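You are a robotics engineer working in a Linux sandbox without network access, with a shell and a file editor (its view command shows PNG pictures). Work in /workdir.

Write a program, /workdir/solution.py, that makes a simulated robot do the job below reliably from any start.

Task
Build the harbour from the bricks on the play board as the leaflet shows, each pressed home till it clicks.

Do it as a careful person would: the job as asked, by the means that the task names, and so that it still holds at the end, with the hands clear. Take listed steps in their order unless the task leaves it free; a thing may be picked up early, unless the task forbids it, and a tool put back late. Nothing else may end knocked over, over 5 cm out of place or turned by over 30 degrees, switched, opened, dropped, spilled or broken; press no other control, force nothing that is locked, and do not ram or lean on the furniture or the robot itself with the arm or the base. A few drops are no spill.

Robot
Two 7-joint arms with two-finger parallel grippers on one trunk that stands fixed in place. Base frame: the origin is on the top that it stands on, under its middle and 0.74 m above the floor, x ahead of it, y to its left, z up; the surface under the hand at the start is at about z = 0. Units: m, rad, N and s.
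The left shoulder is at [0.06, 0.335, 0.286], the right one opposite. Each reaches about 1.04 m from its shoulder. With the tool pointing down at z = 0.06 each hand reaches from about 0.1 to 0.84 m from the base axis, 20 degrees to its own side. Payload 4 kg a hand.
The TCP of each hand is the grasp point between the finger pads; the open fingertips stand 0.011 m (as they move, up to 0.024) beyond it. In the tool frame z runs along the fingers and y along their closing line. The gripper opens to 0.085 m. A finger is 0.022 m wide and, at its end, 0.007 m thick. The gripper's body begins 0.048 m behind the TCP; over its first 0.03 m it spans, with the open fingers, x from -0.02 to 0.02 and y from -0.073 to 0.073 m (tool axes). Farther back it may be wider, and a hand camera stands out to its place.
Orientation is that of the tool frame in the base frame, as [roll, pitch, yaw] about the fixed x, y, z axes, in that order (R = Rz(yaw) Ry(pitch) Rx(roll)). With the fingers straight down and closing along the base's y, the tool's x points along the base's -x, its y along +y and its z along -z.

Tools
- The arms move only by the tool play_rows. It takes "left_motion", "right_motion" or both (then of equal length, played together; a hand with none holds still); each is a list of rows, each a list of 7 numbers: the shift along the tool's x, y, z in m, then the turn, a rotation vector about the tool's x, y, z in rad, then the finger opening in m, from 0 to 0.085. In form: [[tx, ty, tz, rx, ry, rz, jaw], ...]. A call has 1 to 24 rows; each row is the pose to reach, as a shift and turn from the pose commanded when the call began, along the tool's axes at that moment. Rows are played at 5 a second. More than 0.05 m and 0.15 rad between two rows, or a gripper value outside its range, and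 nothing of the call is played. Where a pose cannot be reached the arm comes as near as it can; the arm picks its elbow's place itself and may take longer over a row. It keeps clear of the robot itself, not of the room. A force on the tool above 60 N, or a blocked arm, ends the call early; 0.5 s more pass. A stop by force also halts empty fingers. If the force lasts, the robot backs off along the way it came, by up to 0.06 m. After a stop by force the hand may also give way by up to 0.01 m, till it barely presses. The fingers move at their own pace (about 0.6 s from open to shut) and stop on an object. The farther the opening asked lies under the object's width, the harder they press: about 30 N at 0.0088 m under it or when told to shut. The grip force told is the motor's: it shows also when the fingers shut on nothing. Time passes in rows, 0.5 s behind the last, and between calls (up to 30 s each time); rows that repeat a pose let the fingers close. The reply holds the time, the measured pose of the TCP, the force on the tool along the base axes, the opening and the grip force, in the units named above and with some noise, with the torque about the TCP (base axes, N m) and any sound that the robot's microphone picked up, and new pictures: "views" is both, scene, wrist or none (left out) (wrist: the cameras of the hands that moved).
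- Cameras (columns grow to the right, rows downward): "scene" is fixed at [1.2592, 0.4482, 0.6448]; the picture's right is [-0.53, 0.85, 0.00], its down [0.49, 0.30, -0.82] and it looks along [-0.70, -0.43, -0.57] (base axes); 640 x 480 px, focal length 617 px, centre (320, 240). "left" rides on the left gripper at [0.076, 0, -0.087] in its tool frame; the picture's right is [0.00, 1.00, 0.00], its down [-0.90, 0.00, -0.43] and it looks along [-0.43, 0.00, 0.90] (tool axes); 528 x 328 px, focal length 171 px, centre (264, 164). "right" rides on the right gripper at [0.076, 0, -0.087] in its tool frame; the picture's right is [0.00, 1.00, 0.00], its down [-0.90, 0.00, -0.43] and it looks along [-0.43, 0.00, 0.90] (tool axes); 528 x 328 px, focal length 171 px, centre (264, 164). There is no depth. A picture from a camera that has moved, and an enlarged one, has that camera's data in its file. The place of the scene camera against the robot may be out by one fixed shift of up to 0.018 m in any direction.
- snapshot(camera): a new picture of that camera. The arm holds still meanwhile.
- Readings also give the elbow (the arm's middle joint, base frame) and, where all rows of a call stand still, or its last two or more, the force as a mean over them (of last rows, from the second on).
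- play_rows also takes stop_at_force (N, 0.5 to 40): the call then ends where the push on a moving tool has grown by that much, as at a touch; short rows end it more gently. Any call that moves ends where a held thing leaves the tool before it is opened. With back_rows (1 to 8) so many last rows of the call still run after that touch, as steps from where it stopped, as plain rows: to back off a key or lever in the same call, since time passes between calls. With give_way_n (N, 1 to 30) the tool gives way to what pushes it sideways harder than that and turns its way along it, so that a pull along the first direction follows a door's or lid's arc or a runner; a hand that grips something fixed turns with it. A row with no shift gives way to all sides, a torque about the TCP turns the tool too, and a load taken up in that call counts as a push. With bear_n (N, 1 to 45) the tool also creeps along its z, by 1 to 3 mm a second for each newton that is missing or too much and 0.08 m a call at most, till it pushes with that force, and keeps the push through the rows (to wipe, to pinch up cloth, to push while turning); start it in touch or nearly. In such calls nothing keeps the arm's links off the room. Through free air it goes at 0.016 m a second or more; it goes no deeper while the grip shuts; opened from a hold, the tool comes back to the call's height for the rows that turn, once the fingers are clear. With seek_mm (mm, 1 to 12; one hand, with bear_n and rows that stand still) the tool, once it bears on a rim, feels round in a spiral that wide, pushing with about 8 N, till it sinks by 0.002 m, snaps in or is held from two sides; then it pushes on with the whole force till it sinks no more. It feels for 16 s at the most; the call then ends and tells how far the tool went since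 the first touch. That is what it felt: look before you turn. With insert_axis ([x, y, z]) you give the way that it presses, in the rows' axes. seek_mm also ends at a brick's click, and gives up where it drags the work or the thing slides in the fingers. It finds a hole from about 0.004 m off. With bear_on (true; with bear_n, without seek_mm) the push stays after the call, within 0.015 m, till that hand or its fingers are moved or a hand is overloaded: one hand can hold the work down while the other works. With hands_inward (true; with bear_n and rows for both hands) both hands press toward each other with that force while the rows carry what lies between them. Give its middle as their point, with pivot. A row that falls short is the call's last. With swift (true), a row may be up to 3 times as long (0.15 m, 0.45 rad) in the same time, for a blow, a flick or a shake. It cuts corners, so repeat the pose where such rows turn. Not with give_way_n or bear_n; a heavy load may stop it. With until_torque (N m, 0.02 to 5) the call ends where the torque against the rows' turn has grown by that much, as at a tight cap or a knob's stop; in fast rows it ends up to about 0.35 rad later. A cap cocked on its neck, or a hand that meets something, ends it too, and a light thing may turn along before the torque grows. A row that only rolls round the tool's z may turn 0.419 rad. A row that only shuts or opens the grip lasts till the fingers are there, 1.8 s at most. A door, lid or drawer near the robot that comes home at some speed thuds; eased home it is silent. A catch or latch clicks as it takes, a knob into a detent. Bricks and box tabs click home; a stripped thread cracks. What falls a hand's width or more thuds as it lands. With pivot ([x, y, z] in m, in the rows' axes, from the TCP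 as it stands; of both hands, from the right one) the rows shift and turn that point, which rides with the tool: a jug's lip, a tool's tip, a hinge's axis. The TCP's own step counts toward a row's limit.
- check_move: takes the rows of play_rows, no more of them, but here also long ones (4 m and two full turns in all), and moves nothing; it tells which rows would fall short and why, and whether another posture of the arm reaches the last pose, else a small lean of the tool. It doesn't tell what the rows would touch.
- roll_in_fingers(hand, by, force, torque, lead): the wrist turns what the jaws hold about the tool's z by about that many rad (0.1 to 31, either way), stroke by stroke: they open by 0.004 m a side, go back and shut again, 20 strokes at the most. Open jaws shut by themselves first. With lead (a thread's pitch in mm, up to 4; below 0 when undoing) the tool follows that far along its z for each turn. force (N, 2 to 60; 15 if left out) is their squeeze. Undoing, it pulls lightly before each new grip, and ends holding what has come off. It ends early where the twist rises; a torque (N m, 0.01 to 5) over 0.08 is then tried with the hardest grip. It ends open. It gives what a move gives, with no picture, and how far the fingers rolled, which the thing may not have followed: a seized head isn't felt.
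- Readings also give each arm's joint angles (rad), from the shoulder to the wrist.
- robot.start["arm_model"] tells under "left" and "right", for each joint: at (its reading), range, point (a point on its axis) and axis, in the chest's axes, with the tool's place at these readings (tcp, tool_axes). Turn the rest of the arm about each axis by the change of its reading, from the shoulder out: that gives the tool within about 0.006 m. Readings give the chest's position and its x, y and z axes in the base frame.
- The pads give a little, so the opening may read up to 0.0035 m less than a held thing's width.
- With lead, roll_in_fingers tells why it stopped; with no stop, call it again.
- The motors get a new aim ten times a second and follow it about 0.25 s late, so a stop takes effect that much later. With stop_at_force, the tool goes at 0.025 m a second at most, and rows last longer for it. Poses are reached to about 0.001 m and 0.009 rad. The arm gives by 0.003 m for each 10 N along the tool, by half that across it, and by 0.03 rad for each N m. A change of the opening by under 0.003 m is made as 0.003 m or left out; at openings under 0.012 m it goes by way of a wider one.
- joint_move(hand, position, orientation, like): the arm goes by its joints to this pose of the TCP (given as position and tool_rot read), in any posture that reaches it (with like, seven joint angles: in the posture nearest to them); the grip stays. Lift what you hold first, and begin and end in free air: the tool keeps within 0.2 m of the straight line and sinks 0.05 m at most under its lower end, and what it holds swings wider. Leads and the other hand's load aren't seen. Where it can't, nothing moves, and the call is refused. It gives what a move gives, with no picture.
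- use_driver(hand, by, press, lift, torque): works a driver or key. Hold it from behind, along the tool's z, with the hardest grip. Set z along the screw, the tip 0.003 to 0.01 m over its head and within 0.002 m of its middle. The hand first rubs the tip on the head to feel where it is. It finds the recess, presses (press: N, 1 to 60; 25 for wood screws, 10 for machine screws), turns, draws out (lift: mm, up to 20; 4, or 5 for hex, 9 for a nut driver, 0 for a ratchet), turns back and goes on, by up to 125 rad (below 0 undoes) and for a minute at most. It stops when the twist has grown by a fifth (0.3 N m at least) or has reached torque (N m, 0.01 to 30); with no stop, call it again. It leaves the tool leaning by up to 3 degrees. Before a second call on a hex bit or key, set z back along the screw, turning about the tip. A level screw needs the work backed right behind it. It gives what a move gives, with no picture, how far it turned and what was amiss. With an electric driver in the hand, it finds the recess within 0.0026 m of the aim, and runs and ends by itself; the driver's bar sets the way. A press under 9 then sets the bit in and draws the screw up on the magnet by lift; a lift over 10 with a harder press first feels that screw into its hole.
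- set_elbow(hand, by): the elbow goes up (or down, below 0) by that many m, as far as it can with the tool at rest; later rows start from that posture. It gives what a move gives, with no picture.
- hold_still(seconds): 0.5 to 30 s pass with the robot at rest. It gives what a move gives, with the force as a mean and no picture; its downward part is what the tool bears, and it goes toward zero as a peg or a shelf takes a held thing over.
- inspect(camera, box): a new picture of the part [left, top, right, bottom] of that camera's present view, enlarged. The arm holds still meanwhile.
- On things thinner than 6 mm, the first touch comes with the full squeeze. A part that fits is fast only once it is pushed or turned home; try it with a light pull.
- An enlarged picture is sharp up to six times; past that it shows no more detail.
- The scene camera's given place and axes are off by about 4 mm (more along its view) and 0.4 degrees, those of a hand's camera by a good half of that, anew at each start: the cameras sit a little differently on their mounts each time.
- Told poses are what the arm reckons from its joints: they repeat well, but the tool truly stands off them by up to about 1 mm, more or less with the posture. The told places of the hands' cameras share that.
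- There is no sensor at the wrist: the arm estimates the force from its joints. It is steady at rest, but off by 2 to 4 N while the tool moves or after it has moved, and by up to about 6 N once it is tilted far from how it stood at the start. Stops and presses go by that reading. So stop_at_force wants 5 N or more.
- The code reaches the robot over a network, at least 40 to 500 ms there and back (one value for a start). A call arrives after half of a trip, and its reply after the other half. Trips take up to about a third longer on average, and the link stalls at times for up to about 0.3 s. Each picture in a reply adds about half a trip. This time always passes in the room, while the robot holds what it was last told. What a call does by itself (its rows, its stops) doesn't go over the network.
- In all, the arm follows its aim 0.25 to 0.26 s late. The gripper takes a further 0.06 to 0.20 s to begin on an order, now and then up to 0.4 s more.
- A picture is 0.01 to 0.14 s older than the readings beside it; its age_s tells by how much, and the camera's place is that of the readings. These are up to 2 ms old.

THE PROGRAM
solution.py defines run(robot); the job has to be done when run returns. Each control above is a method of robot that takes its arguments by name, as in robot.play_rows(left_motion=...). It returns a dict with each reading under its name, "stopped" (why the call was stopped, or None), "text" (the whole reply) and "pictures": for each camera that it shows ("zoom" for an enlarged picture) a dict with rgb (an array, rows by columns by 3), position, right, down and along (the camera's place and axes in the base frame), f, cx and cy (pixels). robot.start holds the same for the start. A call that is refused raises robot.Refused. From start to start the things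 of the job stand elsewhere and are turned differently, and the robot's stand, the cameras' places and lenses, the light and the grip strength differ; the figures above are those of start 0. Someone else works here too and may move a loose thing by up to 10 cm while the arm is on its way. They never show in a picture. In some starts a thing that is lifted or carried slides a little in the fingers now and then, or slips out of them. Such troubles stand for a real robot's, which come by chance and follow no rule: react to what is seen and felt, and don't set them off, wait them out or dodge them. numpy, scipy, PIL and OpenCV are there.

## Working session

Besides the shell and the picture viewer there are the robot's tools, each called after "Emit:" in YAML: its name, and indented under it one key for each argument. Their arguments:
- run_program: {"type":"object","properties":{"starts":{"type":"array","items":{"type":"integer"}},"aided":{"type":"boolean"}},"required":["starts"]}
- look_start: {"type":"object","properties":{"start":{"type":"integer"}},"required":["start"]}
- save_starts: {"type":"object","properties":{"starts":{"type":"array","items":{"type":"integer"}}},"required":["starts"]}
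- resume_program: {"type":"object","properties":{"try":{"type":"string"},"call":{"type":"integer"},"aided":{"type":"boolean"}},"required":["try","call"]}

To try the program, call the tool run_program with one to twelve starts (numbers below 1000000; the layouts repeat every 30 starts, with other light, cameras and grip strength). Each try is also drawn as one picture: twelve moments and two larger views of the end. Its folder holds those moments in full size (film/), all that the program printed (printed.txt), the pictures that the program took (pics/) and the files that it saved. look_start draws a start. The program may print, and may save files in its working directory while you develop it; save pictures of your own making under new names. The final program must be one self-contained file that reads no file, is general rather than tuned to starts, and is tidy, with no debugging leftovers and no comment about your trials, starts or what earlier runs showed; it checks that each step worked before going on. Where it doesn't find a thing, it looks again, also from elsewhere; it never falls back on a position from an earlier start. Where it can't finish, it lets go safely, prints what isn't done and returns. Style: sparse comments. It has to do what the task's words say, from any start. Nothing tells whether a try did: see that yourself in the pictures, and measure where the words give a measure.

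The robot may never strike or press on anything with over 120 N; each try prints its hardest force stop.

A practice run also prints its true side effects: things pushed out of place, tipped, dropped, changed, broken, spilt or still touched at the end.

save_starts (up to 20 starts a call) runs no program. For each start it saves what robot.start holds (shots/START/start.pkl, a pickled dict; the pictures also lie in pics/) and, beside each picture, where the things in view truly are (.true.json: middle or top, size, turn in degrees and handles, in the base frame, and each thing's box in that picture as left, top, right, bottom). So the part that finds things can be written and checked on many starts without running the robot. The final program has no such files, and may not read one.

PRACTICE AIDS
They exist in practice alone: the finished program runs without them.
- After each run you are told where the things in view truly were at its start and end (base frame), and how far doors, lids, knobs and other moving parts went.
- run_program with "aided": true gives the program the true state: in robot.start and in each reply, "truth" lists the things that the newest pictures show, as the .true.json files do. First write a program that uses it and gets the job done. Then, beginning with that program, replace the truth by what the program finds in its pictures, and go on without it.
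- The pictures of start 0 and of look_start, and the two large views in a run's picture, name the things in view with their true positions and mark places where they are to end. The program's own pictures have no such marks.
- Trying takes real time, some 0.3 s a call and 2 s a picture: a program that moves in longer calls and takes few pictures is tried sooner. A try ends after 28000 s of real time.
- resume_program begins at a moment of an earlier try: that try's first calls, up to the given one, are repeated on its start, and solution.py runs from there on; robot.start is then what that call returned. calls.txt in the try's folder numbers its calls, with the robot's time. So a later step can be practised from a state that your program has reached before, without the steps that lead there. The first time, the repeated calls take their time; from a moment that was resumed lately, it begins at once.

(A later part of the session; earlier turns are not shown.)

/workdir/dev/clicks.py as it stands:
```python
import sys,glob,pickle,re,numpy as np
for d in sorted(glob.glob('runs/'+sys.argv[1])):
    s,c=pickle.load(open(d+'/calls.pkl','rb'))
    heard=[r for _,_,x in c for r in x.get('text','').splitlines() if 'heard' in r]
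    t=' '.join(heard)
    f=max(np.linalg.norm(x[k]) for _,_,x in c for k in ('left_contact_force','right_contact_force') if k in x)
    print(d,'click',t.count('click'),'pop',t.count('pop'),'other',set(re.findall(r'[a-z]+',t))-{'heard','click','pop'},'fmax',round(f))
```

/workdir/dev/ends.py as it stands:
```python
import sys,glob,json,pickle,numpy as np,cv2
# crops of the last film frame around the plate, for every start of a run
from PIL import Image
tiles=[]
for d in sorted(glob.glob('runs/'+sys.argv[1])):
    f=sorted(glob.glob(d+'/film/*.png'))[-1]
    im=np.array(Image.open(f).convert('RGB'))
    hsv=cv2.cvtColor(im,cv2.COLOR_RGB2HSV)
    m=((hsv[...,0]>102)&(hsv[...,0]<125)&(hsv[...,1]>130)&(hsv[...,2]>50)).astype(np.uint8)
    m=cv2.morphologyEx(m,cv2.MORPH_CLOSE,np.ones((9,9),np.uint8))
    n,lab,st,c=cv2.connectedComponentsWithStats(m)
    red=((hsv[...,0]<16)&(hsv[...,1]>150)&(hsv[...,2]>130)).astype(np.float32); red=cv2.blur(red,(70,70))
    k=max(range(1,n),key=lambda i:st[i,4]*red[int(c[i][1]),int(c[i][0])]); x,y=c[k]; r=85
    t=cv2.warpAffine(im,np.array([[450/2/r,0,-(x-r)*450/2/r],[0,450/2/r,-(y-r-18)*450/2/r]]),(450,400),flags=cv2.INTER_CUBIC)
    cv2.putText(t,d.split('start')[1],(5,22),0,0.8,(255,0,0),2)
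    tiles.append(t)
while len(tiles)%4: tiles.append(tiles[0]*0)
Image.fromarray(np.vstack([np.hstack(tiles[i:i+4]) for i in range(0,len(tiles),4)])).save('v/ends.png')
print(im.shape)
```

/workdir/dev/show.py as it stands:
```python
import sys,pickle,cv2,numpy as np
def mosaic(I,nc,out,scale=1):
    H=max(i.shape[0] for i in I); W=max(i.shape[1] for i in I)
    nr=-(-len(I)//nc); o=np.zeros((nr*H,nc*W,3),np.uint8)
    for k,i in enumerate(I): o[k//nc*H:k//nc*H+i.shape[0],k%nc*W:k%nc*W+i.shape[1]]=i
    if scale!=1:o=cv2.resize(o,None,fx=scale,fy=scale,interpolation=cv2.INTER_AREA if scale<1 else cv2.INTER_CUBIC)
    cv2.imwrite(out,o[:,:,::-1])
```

Emit:
run_program:
  starts: [112,113,114,115,116,117,118,119,120,121,122,123]
  aided: false

```text
start 112: the program ran to its end; ended at 681 s after 513 calls; force stops 0; side effects: none; picture: runs/024_start112/film.png
truly, at the start (base frame, m): blue base plate middle [0.63, -0.012, 0.014], turned -4.0 degrees; grey two-by-four brick middle [0.609, 0.307, 0.021], turned -91.0 degrees; grey two-by-four brick middle [0.552, -0.282, 0.021], turned -165.0 degrees; grey two-by-four brick middle [0.482, 0.228, 0.021], turned 22.0 degrees; red two-by-four brick middle [0.497, 0.4, 0.017], turned 175.0 degrees; yellow two-by-four brick middle [0.462, -0.212, 0.021], turned 32.0 degrees; white round brick middle [0.687, 0.399, 0.016], turned -72.0 degrees; red two-by-four brick middle [0.444, -0.369, 0.021], turned -57.0 degrees; red round brick middle [0.604, -0.166, 0.021], turned 15.0 degrees; green two-by-two sloped brick middle [0.646, -0.261, 0.021], turned 109.0 degrees; green two-by-two sloped brick middle [0.715, -0.167, 0.021], turned 47.0 degrees; black two-by-two sloped brick middle [0.657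, -0.152, 0.021], turned 176.0 degrees; black two-by-two sloped brick middle [0.55, 0.19, 0.021], turned 156.0 degrees; white round brick middle [0.559, -0.379, 0.021], turned 126.0 degrees; yellow two-by-two brick middle [0.581, 0.398, 0.017], turned -175.0 degrees; red two-by-two building plate middle [0.547, -0.154, 0.014], turned 107.0 degrees
truly, at the end (base frame, m): blue base plate middle [0.621, -0.014, 0.014], turned -5.0 degrees; grey two-by-four brick middle [0.553, -0.056, 0.027], turned -5.0 degrees; grey two-by-four brick middle [0.68, -0.067, 0.027], turned 175.0 degrees; grey two-by-four brick middle [0.616, -0.062, 0.027], turned -5.0 degrees; red two-by-four brick middle [0.68, -0.067, 0.066], turned 175.0 degrees; yellow two-by-four brick middle [0.616, -0.062, 0.046], turned -5.0 degrees; white round brick middle [0.537, -0.054, 0.085], turned 175.0 degrees; red two-by-four brick middle [0.68, -0.067, 0.046], turned -5.0 degrees; red round brick middle [0.537, -0.055, 0.066], turned -5.0 degrees; green two-by-two sloped brick middle [0.6, -0.06, 0.066], turned 175.0 degrees; green two-by-two sloped brick middle [0.632, -0.063, 0.066], turned -5.0 degrees; black two-by-two sloped brick middle [0.664, -0.066, 0.085], turned 175.0 degrees; black two-by-two sloped brick middle [0.696, -0.068, 0.085], turned -5.0 degrees; white round brick middle [0.537, -0.055, 0.046], turned 175.0 degrees; yellow two-by-two brick middle [0.537, -0.054, 0.104], turned -95.0 degrees; red two-by-two building plate middle [0.537, -0.054, 0.117], turned 85.0 degrees
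[513 680] !! The harbour is built. [513 680] real 1502 cpu 57

start 113: the program ran to its end; ended at 899 s after 480 calls; force stops 0; side effects: none; picture: runs/024_start113/film.png
truly, at the start (base frame, m): blue base plate middle [0.639, 0.0, 0.014], turned -158.0 degrees; grey two-by-four brick middle [0.478, 0.251, 0.021], turned 151.0 degrees; grey two-by-four brick middle [0.629, -0.37, 0.021], turned -148.0 degrees; grey two-by-four brick middle [0.705, 0.399, 0.018], turned 43.0 degrees; red two-by-four brick middle [0.549, 0.308, 0.021], turned 91.0 degrees; yellow two-by-four brick middle [0.503, -0.291, 0.021], turned 12.0 degrees; white round brick middle [0.688, 0.178, 0.021], turned -115.0 degrees; red two-by-four brick middle [0.48, -0.356, 0.021], turned -17.0 degrees; red round brick middle [0.694, -0.276, 0.021], turned 164.0 degrees; green two-by-two sloped brick middle [0.703, -0.225, 0.021], turned -167.0 degrees; green two-by-two sloped brick middle [0.652, -0.161, 0.021], turned -37.0 degrees; black two-by-two sloped brick middle [0.577, -0.166, 0.021], turned -159.0 degrees; black two-by-two sloped brick middle [0.615, 0.338, 0.021], turned 119.0 degrees; white round brick middle [0.626, -0.229, 0.021], turned 176.0 degrees; yellow two-by-two brick middle [0.545, 0.228, 0.021], turned -86.0 degrees; red two-by-two building plate middle [0.612, -0.283, 0.014], turned 94.0 degrees
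truly, at the end (base frame, m): blue base plate middle [0.579, 0.002, 0.014], turned -158.0 degrees; grey two-by-four brick middle [0.597, -0.042, 0.027], turned -158.0 degrees; grey two-by-four brick middle [0.656, -0.018, 0.027], turned -158.0 degrees; grey two-by-four brick middle [0.537, -0.066, 0.027], turned 22.0 degrees; red two-by-four brick middle [0.656, -0.018, 0.066], turned 22.0 degrees; yellow two-by-four brick middle [0.597, -0.042, 0.046], turned 22.0 degrees; white round brick middle [0.523, -0.072, 0.046], turned -158.0 degrees; red two-by-four brick middle [0.656, -0.018, 0.046], turned 22.0 degrees; red round brick middle [0.522, -0.072, 0.066], turned 112.0 degrees; green two-by-two sloped brick middle [0.582, -0.048, 0.066], turned -158.0 degrees; green two-by-two sloped brick middle [0.611, -0.036, 0.066], turned 22.0 degrees; black two-by-two sloped brick middle [0.641, -0.024, 0.085], turned -158.0 degrees; black two-by-two sloped brick middle [0.671, -0.012, 0.085], turned 22.0 degrees; white round brick middle [0.522, -0.072, 0.085], turned -158.0 degrees; yellow two-by-two brick middle [0.523, -0.072, 0.104], turned -158.0 degrees; red two-by-two building plate middle [0.523, -0.072, 0.117], turned 112.0 degrees
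[480 899] !! The harbour is built. [480 899] real 1996 cpu 72

start 114: the program ran to its end; ended at 748 s after 554 calls; force stops 0; side effects: none; picture: runs/024_start114/film.png
truly, at the start (base frame, m): blue base plate middle [0.631, 0.015, 0.014], turned -112.0 degrees; grey two-by-four brick middle [0.549, 0.396, 0.019], turned 44.0 degrees; grey two-by-four brick middle [0.543, -0.272, 0.021], turned 89.0 degrees; grey two-by-four brick middle [0.673, 0.309, 0.021], turned 90.0 degrees; red two-by-four brick middle [0.708, 0.403, 0.018], turned -49.0 degrees; yellow two-by-four brick middle [0.449, -0.204, 0.021], turned 16.0 degrees; white round brick middle [0.58, 0.221, 0.021], turned 145.0 degrees; red two-by-four brick middle [0.483, -0.364, 0.021], turned 172.0 degrees; red round brick middle [0.397, -0.373, 0.021], turned 111.0 degrees; green two-by-two sloped brick middle [0.607, -0.193, 0.021], turned 85.0 degrees; green two-by-two sloped brick middle [0.547, -0.347, 0.021], turned 90.0 degrees; black two-by-two sloped brick middle [0.716, -0.295, 0.021], turned -13.0 degrees; black two-by-two sloped brick middle [0.606, 0.316, 0.021], turned -154.0 degrees; white round brick middle [0.728, -0.216, 0.017], turned -162.0 degrees; yellow two-by-two brick middle [0.478, 0.157, 0.021], turned -173.0 degrees; red two-by-two building plate middle [0.599, -0.275, 0.014], turned -132.0 degrees
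truly, at the end (base frame, m): blue base plate middle [0.623, 0.011, 0.014], turned -113.0 degrees; grey two-by-four brick middle [0.604, 0.089, 0.027], turned 67.0 degrees; grey two-by-four brick middle [0.579, 0.03, 0.027], turned 67.0 degrees; grey two-by-four brick middle [0.554, -0.03, 0.027], turned 67.0 degrees; red two-by-four brick middle [0.554, -0.03, 0.066], turned -113.0 degrees; yellow two-by-four brick middle [0.579, 0.03, 0.046], turned 67.0 degrees; white round brick middle [0.61, 0.103, 0.046], turned 157.0 degrees; red two-by-four brick middle [0.554, -0.03, 0.046], turned -113.0 degrees; red round brick middle [0.61, 0.103, 0.066], turned -113.0 degrees; green two-by-two sloped brick middle [0.585, 0.044, 0.066], turned 67.0 degrees; green two-by-two sloped brick middle [0.573, 0.015, 0.066], turned -113.0 degrees; black two-by-two sloped brick middle [0.561, -0.015, 0.085], turned 67.0 degrees; black two-by-two sloped brick middle [0.548, -0.044, 0.085], turned -113.0 degrees; white round brick middle [0.61, 0.103, 0.085], turned -23.0 degrees; yellow two-by-two brick middle [0.61, 0.103, 0.104], turned -113.0 degrees; red two-by-two building plate middle [0.61, 0.103, 0.117], turned -113.0 degrees
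[554 748] !! The harbour is built. [554 748] real 1751 cpu 64

start 115: the program ran to its end; ended at 697 s after 509 calls; force stops 0; side effects: none; picture: runs/024_start115/film.png
truly, at the start (base frame, m): blue base plate middle [0.622, 0.003, 0.014], turned -113.0 degrees; grey two-by-four brick middle [0.706, 0.403, 0.012], turned 174.0 degrees; grey two-by-four brick middle [0.543, -0.272, 0.021], turned 89.0 degrees; grey two-by-four brick middle [0.592, 0.305, 0.021], turned -147.0 degrees; red two-by-four brick middle [0.497, 0.399, 0.017], turned 9.0 degrees; yellow two-by-four brick middle [0.442, -0.151, 0.021], turned -64.0 degrees; white round brick middle [0.589, 0.209, 0.021], turned 103.0 degrees; red two-by-four brick middle [0.484, -0.331, 0.021], turned 92.0 degrees; red round brick middle [0.6, -0.371, 0.021], turned -37.0 degrees; green two-by-two sloped brick middle [0.422, -0.387, 0.021], turned -73.0 degrees; green two-by-two sloped brick middle [0.611, -0.301, 0.021], turned 24.0 degrees; black two-by-two sloped brick middle [0.707, -0.169, 0.021], turned 178.0 degrees; black two-by-two sloped brick middle [0.609, 0.395, 0.018], turned -28.0 degrees; white round brick middle [0.66, -0.235, 0.021], turned -107.0 degrees; yellow two-by-two brick middle [0.484, 0.218, 0.021], turned -155.0 degrees; red two-by-two building plate middle [0.511, -0.172, 0.014], turned -46.0 degrees
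truly, at the end (base frame, m): blue base plate middle [0.616, 0.003, 0.014], turned -114.0 degrees; grey two-by-four brick middle [0.599, 0.081, 0.027], turned 66.0 degrees; grey two-by-four brick middle [0.572, 0.023, 0.027], turned 66.0 degrees; grey two-by-four brick middle [0.546, -0.036, 0.027], turned 66.0 degrees; red two-by-four brick middle [0.546, -0.036, 0.066], turned 66.0 degrees; yellow two-by-four brick middle [0.572, 0.023, 0.046], turned 66.0 degrees; white round brick middle [0.605, 0.096, 0.046], turned 66.0 degrees; red two-by-four brick middle [0.546, -0.036, 0.046], turned -114.0 degrees; red round brick middle [0.605, 0.095, 0.066], turned -24.0 degrees; green two-by-two sloped brick middle [0.566, 0.008, 0.066], turned -114.0 degrees; green two-by-two sloped brick middle [0.579, 0.037, 0.066], turned 66.0 degrees; black two-by-two sloped brick middle [0.54, -0.05, 0.085], turned -114.0 degrees; black two-by-two sloped brick middle [0.553, -0.021, 0.085], turned 66.0 degrees; white round brick middle [0.605, 0.095, 0.085], turned -114.0 degrees; yellow two-by-two brick middle [0.605, 0.095, 0.104], turned 156.0 degrees; red two-by-two building plate middle [0.605, 0.095, 0.117], turned -24.0 degrees
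[509 697] !! The harbour is built. [509 697] real 1561 cpu 58

start 116: the program ran to its end; ended at 800 s after 518 calls; force stops 0; side effects: none; picture: runs/024_start116/film.png
truly, at the start (base frame, m): blue base plate middle [0.607, 0.002, 0.014], turned -34.0 degrees; grey two-by-four brick middle [0.609, 0.307, 0.021], turned -91.0 degrees; grey two-by-four brick middle [0.717, -0.185, 0.021], turned 83.0 degrees; grey two-by-four brick middle [0.675, 0.344, 0.021], turned -119.0 degrees; red two-by-four brick middle [0.507, 0.359, 0.021], turned 119.0 degrees; yellow two-by-four brick middle [0.449, -0.229, 0.021], turned -155.0 degrees; white round brick middle [0.53, 0.28, 0.021], turned -156.0 degrees; red two-by-four brick middle [0.436, -0.363, 0.021], turned 29.0 degrees; red round brick middle [0.667, -0.226, 0.021], turned 175.0 degrees; green two-by-two sloped brick middle [0.659, -0.16, 0.021], turned 40.0 degrees; green two-by-two sloped brick middle [0.517, -0.398, 0.018], turned 112.0 degrees; black two-by-two sloped brick middle [0.54, -0.264, 0.021], turned 47.0 degrees; black two-by-two sloped brick middle [0.587, 0.171, 0.021], turned 129.0 degrees; white round brick middle [0.601, -0.27, 0.021], turned 150.0 degrees; yellow two-by-two brick middle [0.601, 0.393, 0.019], turned 26.0 degrees; red two-by-two building plate middle [0.725, -0.328, 0.013], turned -63.0 degrees
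truly, at the end (base frame, m): blue base plate middle [0.601, 0.004, 0.014], turned -35.0 degrees; grey two-by-four brick middle [0.521, 0.001, 0.027], turned -35.0 degrees; grey two-by-four brick middle [0.626, -0.072, 0.027], turned -35.0 degrees; grey two-by-four brick middle [0.573, -0.035, 0.027], turned 145.0 degrees; red two-by-four brick middle [0.626, -0.072, 0.066], turned 145.0 degrees; yellow two-by-four brick middle [0.573, -0.035, 0.046], turned 145.0 degrees; white round brick middle [0.508, 0.011, 0.046], turned 145.0 degrees; red two-by-four brick middle [0.626, -0.072, 0.046], turned -35.0 degrees; red round brick middle [0.508, 0.011, 0.066], turned -125.0 degrees; green two-by-two sloped brick middle [0.587, -0.044, 0.066], turned -35.0 degrees; green two-by-two sloped brick middle [0.56, -0.026, 0.066], turned 145.0 degrees; black two-by-two sloped brick middle [0.639, -0.081, 0.085], turned -35.0 degrees; black two-by-two sloped brick middle [0.613, -0.063, 0.085], turned 145.0 degrees; white round brick middle [0.508, 0.011, 0.085], turned 145.0 degrees; yellow two-by-two brick middle [0.508, 0.011, 0.104], turned -35.0 degrees; red two-by-two building plate middle [0.508, 0.011, 0.117], turned -35.0 degrees
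[518 800] !! The harbour is built. [518 800] real 1786 cpu 64

start 117: the program ran to its end; ended at 811 s after 540 calls; force stops 0; side effects: none; picture: runs/024_start117/film.png
truly, at the start (base frame, m): blue base plate middle [0.638, 0.001, 0.014], turned -15.0 degrees; grey two-by-four brick middle [0.609, 0.307, 0.021], turned -91.0 degrees; grey two-by-four brick middle [0.543, -0.272, 0.021], turned 89.0 degrees; grey two-by-four brick middle [0.674, 0.348, 0.021], turned -161.0 degrees; red two-by-four brick middle [0.52, 0.372, 0.021], turned 139.0 degrees; yellow two-by-four brick middle [0.431, -0.155, 0.021], turned -167.0 degrees; white round brick middle [0.592, 0.23, 0.021], turned -1.0 degrees; red two-by-four brick middle [0.452, -0.362, 0.021], turned -116.0 degrees; red round brick middle [0.62, -0.184, 0.021], turned -159.0 degrees; green two-by-two sloped brick middle [0.73, -0.291, 0.018], turned -102.0 degrees; green two-by-two sloped brick middle [0.747, -0.24, 0.016], turned 1.0 degrees; black two-by-two sloped brick middle [0.554, -0.149, 0.021], turned 105.0 degrees; black two-by-two sloped brick middle [0.61, 0.161, 0.021], turned 89.0 degrees; white round brick middle [0.557, -0.394, 0.016], turned 90.0 degrees; yellow two-by-two brick middle [0.53, 0.305, 0.021], turned -154.0 degrees; red two-by-two building plate middle [0.612, -0.283, 0.014], turned 94.0 degrees
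truly, at the end (base frame, m): blue base plate middle [0.604, 0.016, 0.014], turned -16.0 degrees; grey two-by-four brick middle [0.591, -0.03, 0.027], turned -16.0 degrees; grey two-by-four brick middle [0.652, -0.047, 0.027], turned -16.0 degrees; grey two-by-four brick middle [0.529, -0.013, 0.027], turned 164.0 degrees; red two-by-four brick middle [0.652, -0.047, 0.066], turned 164.0 degrees; yellow two-by-four brick middle [0.591, -0.03, 0.046], turned 164.0 degrees; white round brick middle [0.513, -0.008, 0.046], turned -16.0 degrees; red two-by-four brick middle [0.652, -0.047, 0.046], turned 164.0 degrees; red round brick middle [0.513, -0.008, 0.066], turned -106.0 degrees; green two-by-two sloped brick middle [0.606, -0.034, 0.066], turned -16.0 degrees; green two-by-two sloped brick middle [0.575, -0.025, 0.066], turned 164.0 degrees; black two-by-two sloped brick middle [0.667, -0.051, 0.085], turned -16.0 degrees; black two-by-two sloped brick middle [0.637, -0.043, 0.085], turned 164.0 degrees; white round brick middle [0.513, -0.008, 0.085], turned 164.0 degrees; yellow two-by-two brick middle [0.513, -0.008, 0.104], turned 164.0 degrees; red two-by-two building plate middle [0.513, -0.008, 0.117], turned 164.0 degrees
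[540 811] !! The harbour is built. [540 811] real 1778 cpu 54

start 118: the program ran to its end; ended at 767 s after 485 calls; force stops 0; side effects: none; picture: runs/024_start118/film.png
truly, at the start (base frame, m): blue base plate middle [0.568, -0.019, 0.014], turned -86.0 degrees; grey two-by-four brick middle [0.515, 0.364, 0.012], turned -172.0 degrees; grey two-by-four brick middle [0.603, -0.199, 0.021], turned 145.0 degrees; grey two-by-four brick middle [0.59, 0.239, 0.021], turned -1.0 degrees; red two-by-four brick middle [0.496, 0.297, 0.021], turned 18.0 degrees; yellow two-by-four brick middle [0.399, -0.25, 0.021], turned -151.0 degrees; white round brick middle [0.532, 0.159, 0.021], turned -15.0 degrees; red two-by-four brick middle [0.4, -0.171, 0.021], turned -143.0 degrees; red round brick middle [0.489, -0.338, 0.021], turned -77.0 degrees; green two-by-two sloped brick middle [0.658, -0.277, 0.021], turned 27.0 degrees; green two-by-two sloped brick middle [0.482, -0.449, 0.017], turned -141.0 degrees; black two-by-two sloped brick middle [0.513, -0.192, 0.021], turned 71.0 degrees; black two-by-two sloped brick middle [0.616, 0.344, 0.018], turned -157.0 degrees; white round brick middle [0.592, -0.267, 0.021], turned -26.0 degrees; yellow two-by-two brick middle [0.42, 0.311, 0.021], turned 27.0 degrees; red two-by-two building plate middle [0.674, -0.218, 0.013], turned -101.0 degrees
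truly, at the end (base frame, m): blue base plate middle [0.564, -0.013, 0.014], turned -86.0 degrees; grey two-by-four brick middle [0.511, 0.047, 0.027], turned 94.0 degrees; grey two-by-four brick middle [0.516, -0.017, 0.027], turned -86.0 degrees; grey two-by-four brick middle [0.521, -0.081, 0.027], turned -86.0 degrees; red two-by-four brick middle [0.521, -0.081, 0.046], turned -86.0 degrees; yellow two-by-four brick middle [0.516, -0.017, 0.046], turned 94.0 degrees; white round brick middle [0.51, 0.063, 0.085], turned 4.0 degrees; red two-by-four brick middle [0.521, -0.081, 0.066], turned -86.0 degrees; red round brick middle [0.51, 0.063, 0.066], turned 4.0 degrees; green two-by-two sloped brick middle [0.515, -0.001, 0.066], turned 94.0 degrees; green two-by-two sloped brick middle [0.517, -0.033, 0.066], turned -86.0 degrees; black two-by-two sloped brick middle [0.522, -0.096, 0.085], turned -86.0 degrees; black two-by-two sloped brick middle [0.52, -0.065, 0.085], turned 94.0 degrees; white round brick middle [0.51, 0.063, 0.046], turned 4.0 degrees; yellow two-by-two brick middle [0.51, 0.063, 0.104], turned 94.0 degrees; red two-by-two building plate middle [0.51, 0.063, 0.117], turned -176.0 degrees
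[485 767] !! The harbour is built. [485 767] real 1720 cpu 62

start 119: the program ran to its end; ended at 709 s after 525 calls; force stops 0; side effects: none; picture: runs/024_start119/film.png
truly, at the start (base frame, m): blue base plate middle [0.461, -0.086, 0.014], turned 165.0 degrees; grey two-by-four brick middle [0.611, 0.333, 0.021], turned 176.0 degrees; grey two-by-four brick middle [0.486, -0.317, 0.021], turned 88.0 degrees; grey two-by-four brick middle [0.623, 0.262, 0.021], turned 89.0 degrees; red two-by-four brick middle [0.558, 0.227, 0.021], turned -173.0 degrees; yellow two-by-four brick middle [0.417, -0.3, 0.021], turned -19.0 degrees; white round brick middle [0.418, 0.214, 0.021], turned 41.0 degrees; red two-by-four brick middle [0.4, -0.37, 0.021], turned -150.0 degrees; red round brick middle [0.606, -0.392, 0.021], turned 78.0 degrees; green two-by-two sloped brick middle [0.439, -0.446, 0.016], turned -178.0 degrees; green two-by-two sloped brick middle [0.487, -0.427, 0.021], turned -143.0 degrees; black two-by-two sloped brick middle [0.639, -0.311, 0.021], turned -171.0 degrees; black two-by-two sloped brick middle [0.56, 0.143, 0.021], turned 61.0 degrees; white round brick middle [0.646, -0.246, 0.021], turned -169.0 degrees; yellow two-by-two brick middle [0.412, 0.301, 0.021], turned 102.0 degrees; red two-by-two building plate middle [0.568, -0.21, 0.014], turned -27.0 degrees
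truly, at the end (base frame, m): blue base plate middle [0.443, -0.092, 0.014], turned 169.0 degrees; grey two-by-four brick middle [0.434, -0.139, 0.027], turned 169.0 degrees; grey two-by-four brick middle [0.371, -0.127, 0.027], turned -11.0 degrees; grey two-by-four brick middle [0.496, -0.152, 0.027], turned 169.0 degrees; red two-by-four brick middle [0.496, -0.152, 0.046], turned 169.0 degrees; yellow two-by-four brick middle [0.434, -0.139, 0.046], turned -11.0 degrees; white round brick middle [0.355, -0.123, 0.085], turned 79.0 degrees; red two-by-four brick middle [0.496, -0.152, 0.066], turned -11.0 degrees; red round brick middle [0.355, -0.123, 0.066], turned 169.0 degrees; green two-by-two sloped brick middle [0.449, -0.142, 0.066], turned -11.0 degrees; green two-by-two sloped brick middle [0.418, -0.136, 0.066], turned 169.0 degrees; black two-by-two sloped brick middle [0.481, -0.149, 0.085], turned 169.0 degrees; black two-by-two sloped brick middle [0.512, -0.155, 0.085], turned -11.0 degrees; white round brick middle [0.355, -0.123, 0.046], turned -101.0 degrees; yellow two-by-two brick middle [0.355, -0.123, 0.104], turned 79.0 degrees; red two-by-two building plate middle [0.355, -0.123, 0.117], turned 79.0 degrees
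[525 709] !! The harbour is built. [525 709] real 1662 cpu 51

start 120: the program ran to its end; ended at 869 s after 548 calls; force stops 0; side effects: none; picture: runs/024_start120/film.png
truly, at the start (base frame, m): blue base plate middle [0.537, 0.02, 0.014], turned -23.0 degrees; grey two-by-four brick middle [0.485, 0.316, 0.021], turned -70.0 degrees; grey two-by-four brick middle [0.543, -0.272, 0.021], turned 89.0 degrees; grey two-by-four brick middle [0.578, 0.395, 0.019], turned -64.0 degrees; red two-by-four brick middle [0.627, 0.19, 0.021], turned -171.0 degrees; yellow two-by-four brick middle [0.474, -0.167, 0.021], turned 94.0 degrees; white round brick middle [0.704, 0.374, 0.021], turned -91.0 degrees; red two-by-four brick middle [0.448, -0.264, 0.021], turned 177.0 degrees; red round brick middle [0.66, -0.228, 0.021], turned 166.0 degrees; green two-by-two sloped brick middle [0.645, -0.15, 0.021], turned 135.0 degrees; green two-by-two sloped brick middle [0.689, -0.295, 0.021], turned 167.0 degrees; black two-by-two sloped brick middle [0.562, -0.157, 0.021], turned -137.0 degrees; black two-by-two sloped brick middle [0.607, 0.286, 0.021], turned 23.0 degrees; white round brick middle [0.612, -0.223, 0.021], turned 92.0 degrees; yellow two-by-two brick middle [0.545, 0.228, 0.021], turned -86.0 degrees; red two-by-two building plate middle [0.72, -0.393, 0.01], turned -72.0 degrees
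truly, at the end (base frame, m): blue base plate middle [0.531, 0.02, 0.014], turned -24.0 degrees; grey two-by-four brick middle [0.57, -0.05, 0.027], turned -24.0 degrees; grey two-by-four brick middle [0.512, -0.024, 0.027], turned -24.0 degrees; grey two-by-four brick middle [0.453, 0.002, 0.027], turned -24.0 degrees; red two-by-four brick middle [0.57, -0.05, 0.046], turned 156.0 degrees; yellow two-by-four brick middle [0.512, -0.024, 0.046], turned 156.0 degrees; white round brick middle [0.439, 0.008, 0.046], turned -114.0 degrees; red two-by-four brick middle [0.57, -0.05, 0.066], turned 156.0 degrees; red round brick middle [0.439, 0.008, 0.066], turned 156.0 degrees; green two-by-two sloped brick middle [0.526, -0.031, 0.066], turned -24.0 degrees; green two-by-two sloped brick middle [0.497, -0.018, 0.066], turned 156.0 degrees; black two-by-two sloped brick middle [0.556, -0.044, 0.085], turned 156.0 degrees; black two-by-two sloped brick middle [0.585, -0.057, 0.085], turned -24.0 degrees; white round brick middle [0.439, 0.008, 0.085], turned 156.0 degrees; yellow two-by-two brick middle [0.439, 0.008, 0.104], turned -114.0 degrees; red two-by-two building plate middle [0.439, 0.009, 0.117], turned -114.0 degrees
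[548 868] !! The harbour is built. [548 868] real 1985 cpu 97

start 121: the program ran to its end; ended at 749 s after 496 calls; force stops 0; side effects: none; picture: runs/024_start121/film.png
truly, at the start (base frame, m): blue base plate middle [0.544, -0.069, 0.014], turned -178.0 degrees; grey two-by-four brick middle [0.467, 0.25, 0.021], turned -45.0 degrees; grey two-by-four brick middle [0.542, -0.32, 0.021], turned 90.0 degrees; grey two-by-four brick middle [0.614, 0.31, 0.021], turned 9.0 degrees; red two-by-four brick middle [0.694, 0.12, 0.021], turned 48.0 degrees; yellow two-by-four brick middle [0.441, -0.216, 0.021], turned -41.0 degrees; white round brick middle [0.613, 0.18, 0.021], turned -98.0 degrees; red two-by-four brick middle [0.452, -0.352, 0.021], turned -147.0 degrees; red round brick middle [0.594, -0.441, 0.016], turned 1.0 degrees; green two-by-two sloped brick middle [0.702, -0.257, 0.021], turned -114.0 degrees; green two-by-two sloped brick middle [0.41, -0.427, 0.021], turned 30.0 degrees; black two-by-two sloped brick middle [0.533, -0.25, 0.021], turned -58.0 degrees; black two-by-two sloped brick middle [0.47, 0.184, 0.021], turned 95.0 degrees; white round brick middle [0.62, -0.196, 0.021], turned 117.0 degrees; yellow two-by-two brick middle [0.532, 0.321, 0.021], turned -1.0 degrees; red two-by-two building plate middle [0.634, -0.261, 0.014], turned -22.0 degrees
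truly, at the end (base frame, m): blue base plate middle [0.541, -0.068, 0.014], turned -178.0 degrees; grey two-by-four brick middle [0.54, -0.02, 0.027], turned 2.0 degrees; grey two-by-four brick middle [0.603, -0.018, 0.027], turned 2.0 degrees; grey two-by-four brick middle [0.476, -0.022, 0.027], turned 2.0 degrees; red two-by-four brick middle [0.476, -0.023, 0.066], turned 2.0 degrees; yellow two-by-four brick middle [0.54, -0.02, 0.046], turned 2.0 degrees; white round brick middle [0.619, -0.017, 0.046], turned -88.0 degrees; red two-by-four brick middle [0.476, -0.022, 0.046], turned -178.0 degrees; red round brick middle [0.619, -0.017, 0.066], turned 92.0 degrees; green two-by-two sloped brick middle [0.524, -0.021, 0.066], turned -178.0 degrees; green two-by-two sloped brick middle [0.555, -0.019, 0.066], turned 2.0 degrees; black two-by-two sloped brick middle [0.46, -0.023, 0.085], turned -178.0 degrees; black two-by-two sloped brick middle [0.492, -0.022, 0.085], turned 2.0 degrees; white round brick middle [0.619, -0.017, 0.085], turned 92.0 degrees; yellow two-by-two brick middle [0.619, -0.017, 0.104], turned 92.0 degrees; red two-by-two building plate middle [0.619, -0.018, 0.117], turned 2.0 degrees
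[496 749] !! The harbour is built. [496 749] real 1593 cpu 44

start 122: the program ran to its end; ended at 637 s after 483 calls; force stops 0; side effects: none; picture: runs/024_start122/film.png
truly, at the start (base frame, m): blue base plate middle [0.536, 0.048, 0.014], turned 170.0 degrees; grey two-by-four brick middle [0.477, 0.36, 0.021], turned -80.0 degrees; grey two-by-four brick middle [0.543, -0.272, 0.021], turned 89.0 degrees; grey two-by-four brick middle [0.473, 0.273, 0.021], turned 159.0 degrees; red two-by-four brick middle [0.588, 0.398, 0.018], turned 109.0 degrees; yellow two-by-four brick middle [0.482, -0.141, 0.021], turned -152.0 degrees; white round brick middle [0.53, 0.207, 0.021], turned 56.0 degrees; red two-by-four brick middle [0.431, -0.331, 0.021], turned 169.0 degrees; red round brick middle [0.711, -0.282, 0.021], turned 76.0 degrees; green two-by-two sloped brick middle [0.672, -0.219, 0.021], turned -94.0 degrees; green two-by-two sloped brick middle [0.579, -0.146, 0.021], turned 95.0 degrees; black two-by-two sloped brick middle [0.702, -0.164, 0.021], turned -19.0 degrees; black two-by-two sloped brick middle [0.704, 0.368, 0.021], turned -175.0 degrees; white round brick middle [0.54, -0.378, 0.021], turned 48.0 degrees; yellow two-by-two brick middle [0.714, 0.315, 0.021], turned 53.0 degrees; red two-by-two building plate middle [0.529, -0.206, 0.014], turned -163.0 degrees
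truly, at the end (base frame, m): blue base plate middle [0.532, 0.049, 0.014], turned 169.0 degrees; grey two-by-four brick middle [0.522, 0.002, 0.027], turned -11.0 degrees; grey two-by-four brick middle [0.46, 0.014, 0.027], turned -11.0 degrees; grey two-by-four brick middle [0.585, -0.01, 0.027], turned 169.0 degrees; red two-by-four brick middle [0.585, -0.01, 0.066], turned 169.0 degrees; yellow two-by-four brick middle [0.522, 0.002, 0.046], turned 169.0 degrees; white round brick middle [0.444, 0.017, 0.085], turned -11.0 degrees; red two-by-four brick middle [0.585, -0.01, 0.046], turned 169.0 degrees; red round brick middle [0.444, 0.017, 0.066], turned 79.0 degrees; green two-by-two sloped brick middle [0.507, 0.005, 0.066], turned 169.0 degrees; green two-by-two sloped brick middle [0.538, -0.001, 0.066], turned -11.0 degrees; black two-by-two sloped brick middle [0.601, -0.013, 0.085], turned -11.0 degrees; black two-by-two sloped brick middle [0.57, -0.007, 0.085], turned 169.0 degrees; white round brick middle [0.444, 0.017, 0.046], turned 79.0 degrees; yellow two-by-two brick middle [0.444, 0.018, 0.104], turned 79.0 degrees; red two-by-two building plate middle [0.444, 0.018, 0.117], turned -101.0 degrees
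[483 637] !! The harbour is built. [483 637] real 1403 cpu 40

start 123: the program ran to its end; ended at 958 s after 525 calls; force stops 0; side effects: none; picture: runs/024_start123/film.png
truly, at the start (base frame, m): blue base plate middle [0.633, -0.042, 0.014], turned -11.0 degrees; grey two-by-four brick middle [0.478, 0.123, 0.021], turned -175.0 degrees; grey two-by-four brick middle [0.623, -0.275, 0.021], turned -15.0 degrees; grey two-by-four brick middle [0.706, 0.266, 0.021], turned -71.0 degrees; red two-by-four brick middle [0.629, 0.341, 0.02], turned 83.0 degrees; yellow two-by-four brick middle [0.455, -0.361, 0.021], turned 119.0 degrees; white round brick middle [0.501, 0.337, 0.017], turned 141.0 degrees; red two-by-four brick middle [0.434, -0.2, 0.021], turned -11.0 degrees; red round brick middle [0.535, -0.444, 0.016], turned -180.0 degrees; green two-by-two sloped brick middle [0.689, -0.448, 0.017], turned 154.0 degrees; green two-by-two sloped brick middle [0.658, -0.202, 0.021], turned 17.0 degrees; black two-by-two sloped brick middle [0.533, -0.379, 0.021], turned 167.0 degrees; black two-by-two sloped brick middle [0.568, 0.262, 0.021], turned 63.0 degrees; white round brick middle [0.605, -0.399, 0.021], turned -153.0 degrees; yellow two-by-two brick middle [0.57, 0.105, 0.021], turned -51.0 degrees; red two-by-two building plate middle [0.53, -0.232, 0.014], turned 156.0 degrees
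truly, at the end (base frame, m): blue base plate middle [0.626, -0.04, 0.014], turned -11.0 degrees; grey two-by-four brick middle [0.617, -0.087, 0.027], turned 169.0 degrees; grey two-by-four brick middle [0.68, -0.099, 0.027], turned -11.0 degrees; grey two-by-four brick middle [0.554, -0.075, 0.027], turned -11.0 degrees; red two-by-four brick middle [0.68, -0.099, 0.066], turned 169.0 degrees; yellow two-by-four brick middle [0.617, -0.087, 0.046], turned 169.0 degrees; white round brick middle [0.538, -0.071, 0.085], turned -101.0 degrees; red two-by-four brick middle [0.68, -0.099, 0.046], turned -11.0 degrees; red round brick middle [0.538, -0.071, 0.066], turned -101.0 degrees; green two-by-two sloped brick middle [0.601, -0.084, 0.066], turned 169.0 degrees; green two-by-two sloped brick middle [0.633, -0.09, 0.066], turned -11.0 degrees; black two-by-two sloped brick middle [0.695, -0.102, 0.085], turned -11.0 degrees; black two-by-two sloped brick middle [0.664, -0.096, 0.085], turned 169.0 degrees; white round brick middle [0.538, -0.072, 0.046], turned -101.0 degrees; yellow two-by-two brick middle [0.538, -0.071, 0.104], turned -11.0 degrees; red two-by-two building plate middle [0.538, -0.071, 0.117], turned 169.0 degrees
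[525 958] !! The harbour is built. [525 958] real 1950 cpu 67
```

```bash
cd /workdir; export OMP_NUM_THREADS=1; python3 dev/clicks.py '024_*'; grep -E '!!|SOUND|stopped|regrip|tamp' runs/024_*/log.txt | grep -v 'is built' | cut -c9-170; python3 dev/attempts.py '024_*'; python3 dev/poise.py '024_*' 2>/dev/null | head -1; python3 dev/poise.py '023_*' | head -1;  python3 dev/ends.py '024_*'
```

```text
runs/024_start112 click 20 pop 0 other set() fmax 40
runs/024_start113 click 20 pop 0 other set() fmax 30
runs/024_start114 click 21 pop 1 other set() fmax 40
runs/024_start115 click 20 pop 0 other set() fmax 37
runs/024_start116 click 20 pop 0 other set() fmax 37
runs/024_start117 click 20 pop 0 other set() fmax 39
runs/024_start118 click 20 pop 0 other set() fmax 32
runs/024_start119 click 20 pop 0 other {'thud'} fmax 39
runs/024_start120 click 20 pop 0 other set() fmax 46
runs/024_start121 click 20 pop 0 other set() fmax 39
runs/024_start122 click 20 pop 0 other set() fmax 44
runs/024_start123 click 21 pop 1 other set() fmax 34
_start112/log.txt:[363 471] tamp yellow 2x2
_start113/log.txt:[356 648] tamp red plate
_start114/log.txt:[148 206] tamp red 2x4
_start114/log.txt:[324 436] tamp black slope
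_start114/log.txt:[442 587] tamp orange 2x6
_start115/log.txt:[291 398] tamp black slope
_start116/log.txt:[370 564] tamp yellow 2x2
_start117/log.txt:[268 396] tamp green slope
_start117/log.txt:[406 609] tamp yellow 2x2
_start119/log.txt:[105 145] tamp grey 2x4
_start119/log.txt:[323 428] regrip 8.5 31.7
_start119/log.txt:[327 431] !! the black slope does not go onto its seat; trying again
_start119/log.txt:[330 436] SOUND heard: thud
_start119/log.txt:[337 443] stopped right stopped in row 3 (right hand): the force on the tool changed by as much as was asked; the commanded pose now lies on the
_start120/log.txt:[378 598] tamp red plate
_start120/log.txt:[425 669] tamp orange 2x6
_start120/log.txt:[477 750] tamp white 2x2
_start121/log.txt:[156 231] tamp yellow 2x4
_start121/log.txt:[354 521] tamp yellow 2x2
_start122/log.txt:[390 506] tamp orange 2x6
_start123/log.txt:[241 442] SOUND heard: pop
_start123/log.txt:[245 449] tamp green slope
_start123/log.txt:[494 905] stopped right stopped in row 6 (right hand): the held thing left the tool; the commanded pose is now the measured one [-0.9 -1.4  0.7]
_start123/log.txt:[494 905] !! the right hand was stopped on its way; trying again
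024_start113 19 white slope 4.5>4.5@12 nc(0.2 -0.6 4.4) 0.9>0.0@12C
024_start114 1 grey 2x4 1 4.6>4.6@13 nc 3.5>0.3@22C
024_start119 12 black slope 5.1>5.1@16 nc 4.2>2.6@37 nc(16.8 -4.3 9.7) !! 3.3>-0.1@12C
024_start120 9 green slope  5.6>5.6@14 nc 0.4>-7.5@26 nc(-0.2 0.4 -3.1)
024_start121 4 red 2x4 4 4.4>4.4@14 nc(-0.3 0.8 4.1) 3.0>0.0@22C
[((1, 0), 218), ((1, 1), 17), ((2, 0), 4), ((3, 0), 1)]
246 attempts, click 0.907
254 attempts, click 0.89
(400, 640, 3)
```

View /workdir/v/ends.png

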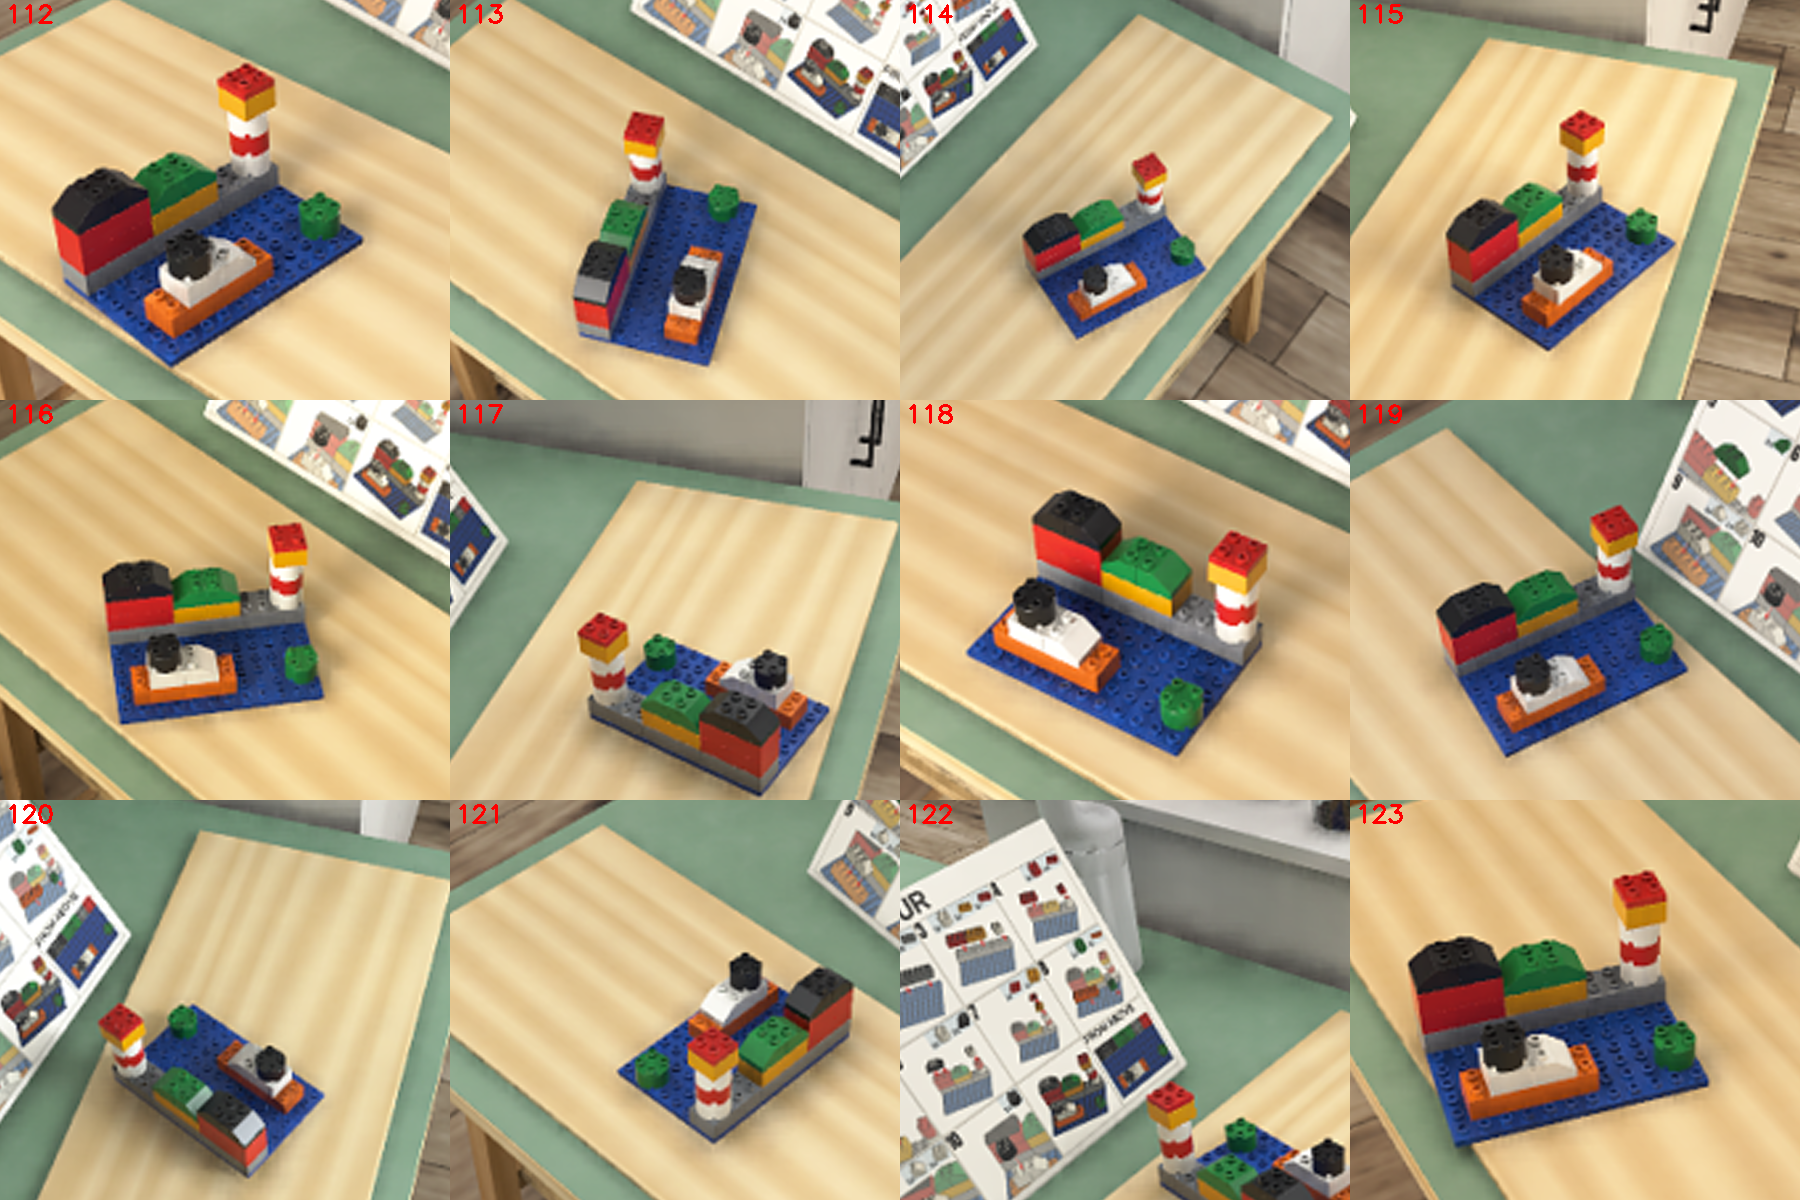

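```bash
cd /workdir; awk -F'[][ ]' '$2>=305 && $2<=362' runs/024_start119/log.txt | cut -c1-200; cat dev/pm.py | head -20; ls runs/024_start119/pics | grep png | awk -F_ '$1>=311 && $1<=345' | tr '\n' ' '
```

```text
[307 409] held 0.81 [ 0.073 -0.015 -0.028] [-0.183 -0.565  0.069]
[307 409] plate 0.79 2.44 [-0.458  0.017  0.133]
[309 412] held 0.7 [-1.5 -0.2  1.7] [-0.086 -0.186 -0.122]
[309 412] plate 0.76 2.4 [ 0.158  0.494 -0.129]
[309 412] poised [-1.1  0.4 10.5] [ 0.197 -0.177  0.076]
[310 415] press [0.5 0.5 5.1] [-3.9 -0.3 15.5] [ 0.015 -0.006] 0
[311 416] no click None
[313 417] held 0.68 [ 0.374 -0.021 -0.397] [ 0.007 -0.104 -0.102]
[313 417] plate 0.77 2.28 [-0.12  -0.108  0.285]
[313 417] poised [ 0.7 -0.6  9.1] [-0.074 -0.102  0.249]
[314 419] press [-0.3  0.6  4.2] [-3.8 -1.5 18.5] [ 0.058 -0.285] 0
[315 420] press [-0.1  0.7  4.1] [-4.  -1.3 24.8] [ 0.105 -0.028] 0
[316 421] press [-0.1  0.6  4.1] [-4.6 -0.8 31.2] [ 0.202 -0.107] 0
[317 422] press [0.1 0.4 2.9] [-2.3 -1.1 33.8] [ 0.363 -0.09 ] 0
[318 423] press [0.2 0.4 2.6] [-2.8 -0.6 36.7] [0.365 0.203] 0
[320 424] held 0.62 [-6.  -0.1  2.5] [  0.3 -26.6  -0.4]
[320 424] plate 0.73 2.27 [ 2.1  1.6 -0.2]
[320 424] no click [16.8 -4.3  9.7]
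[323 428] regrip 8.5 31.7
[325 429] held 0.67 [-6.2  0.   1.9] [-0.3  5.1 -0.3]
[325 429] plate 0.78 2.17 [-1.  -1.2 -0.1]
[327 431] mismatch 0.7
[327 431] !! the black slope does not go onto its seat; trying again
[330 436] SOUND heard: thud
[332 436] review 0.71 [10.  14.8  0.2] [ 0.344  0.446 -0.741]
[332 436] covered 0
[337 443] stopped right stopped in row 3 (right hand): the force on the tool changed by as much as was asked; the commanded pose now lies on the row's line, as far along as the tool got [0.2 0.7 1.7]
[337 443] set down black slope [0.535 0.009 0.019] [0.2 0.7 1.7]
[339 446] site [0. 0. 0.] 13.1
[339 446] plan right black slope [0.535 0.009 0.019] cost 1.1 lean 0 hold 0 [ 0.   0.  29.1]
[341 447] doubt black slope [0.534 0.008 0.019] 0.19 black 0.57
[341 447] found ['black slope [ 0.535 -0.004  0.019] t0 s0.88']
[342 447] plan left black slope [ 0.535 -0.004  0.019] cost 1.7 lean 0 hold 0 [ 0.   0.  29.1]
[347 456] close black slope 0.92 1.0 [-0.143  0.183  0.   ] t0
[348 458] at grasp [-0.212  0.545  0.064] [-2.3  0.5  0.9]
[349 460] gripped 31.7 31.5 [-2.   0.8  1.1]
[351 461] held 0.84 [ 0.3 -0.  -1.3] [-0.079 -0.201  0.041]
[354 465] held 0.82 [0.056 0.006 0.021] [-0.068 -0.238  0.163]
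[354 465] plate 0.82 2.48 [-0.672  0.852 -0.264]
[356 468] held 0.72 [-0.52  -0.055  0.419] [ 0.024  0.011 -0.131]
[356 468] plate 0.8 2.4 [ 0.34   0.103 -0.3  ]
[356 468] poised [-2.7  0.6  8.7] [ 0.21   0.175 -0.038]
[357 471] press [ 0.1 -0.3  3.3] [ 1.7 -1.1  7.4] [0.203 0.079] 0
[358 472] press [ 0.345 -0.351 -0.056] [-0.1 -1.6 11.6] [0.03  0.307] 1
[362 476] plate 0.79 2.84 [ 0.091 -0.008  0.278]
[362 476] seated 0.86 [-0.162 -0.052  0.108] [ 0.052 -0.004  0.025]
[362 476] === built 12 black slope 12
[362 476] plan right white round [0.418 0.214 0.019] cost 1.3 lean 0 hold 0 [ 0.   0.  31.3]
import sys; sys.path.insert(0,'/workdir/dev')
from rec import *
from show import mosaic
I=[]; L={}
for n in sys.argv[1:]:
    if not n.isdigit(): run=n; M=load(run)[2]; continue
    for (i,c),f in M.items():
        if i==int(n): im=cv2.resize(rgb(f),(528,328)); cv2.putText(im,f'{run} {n}',(3,14),0,.5,(255,0,255),1); I.append(im)
mosaic(I,min(3,len(I)),'/workdir/v/a.png')
314_zoom.png 316_zoom.png 318_zoom.png 323_zoom.png 325_right.png 326_zoom.png 328_zoom.png 335_zoom.png 337_zoom.png 339_zoom.png 344_zoom.png 
```

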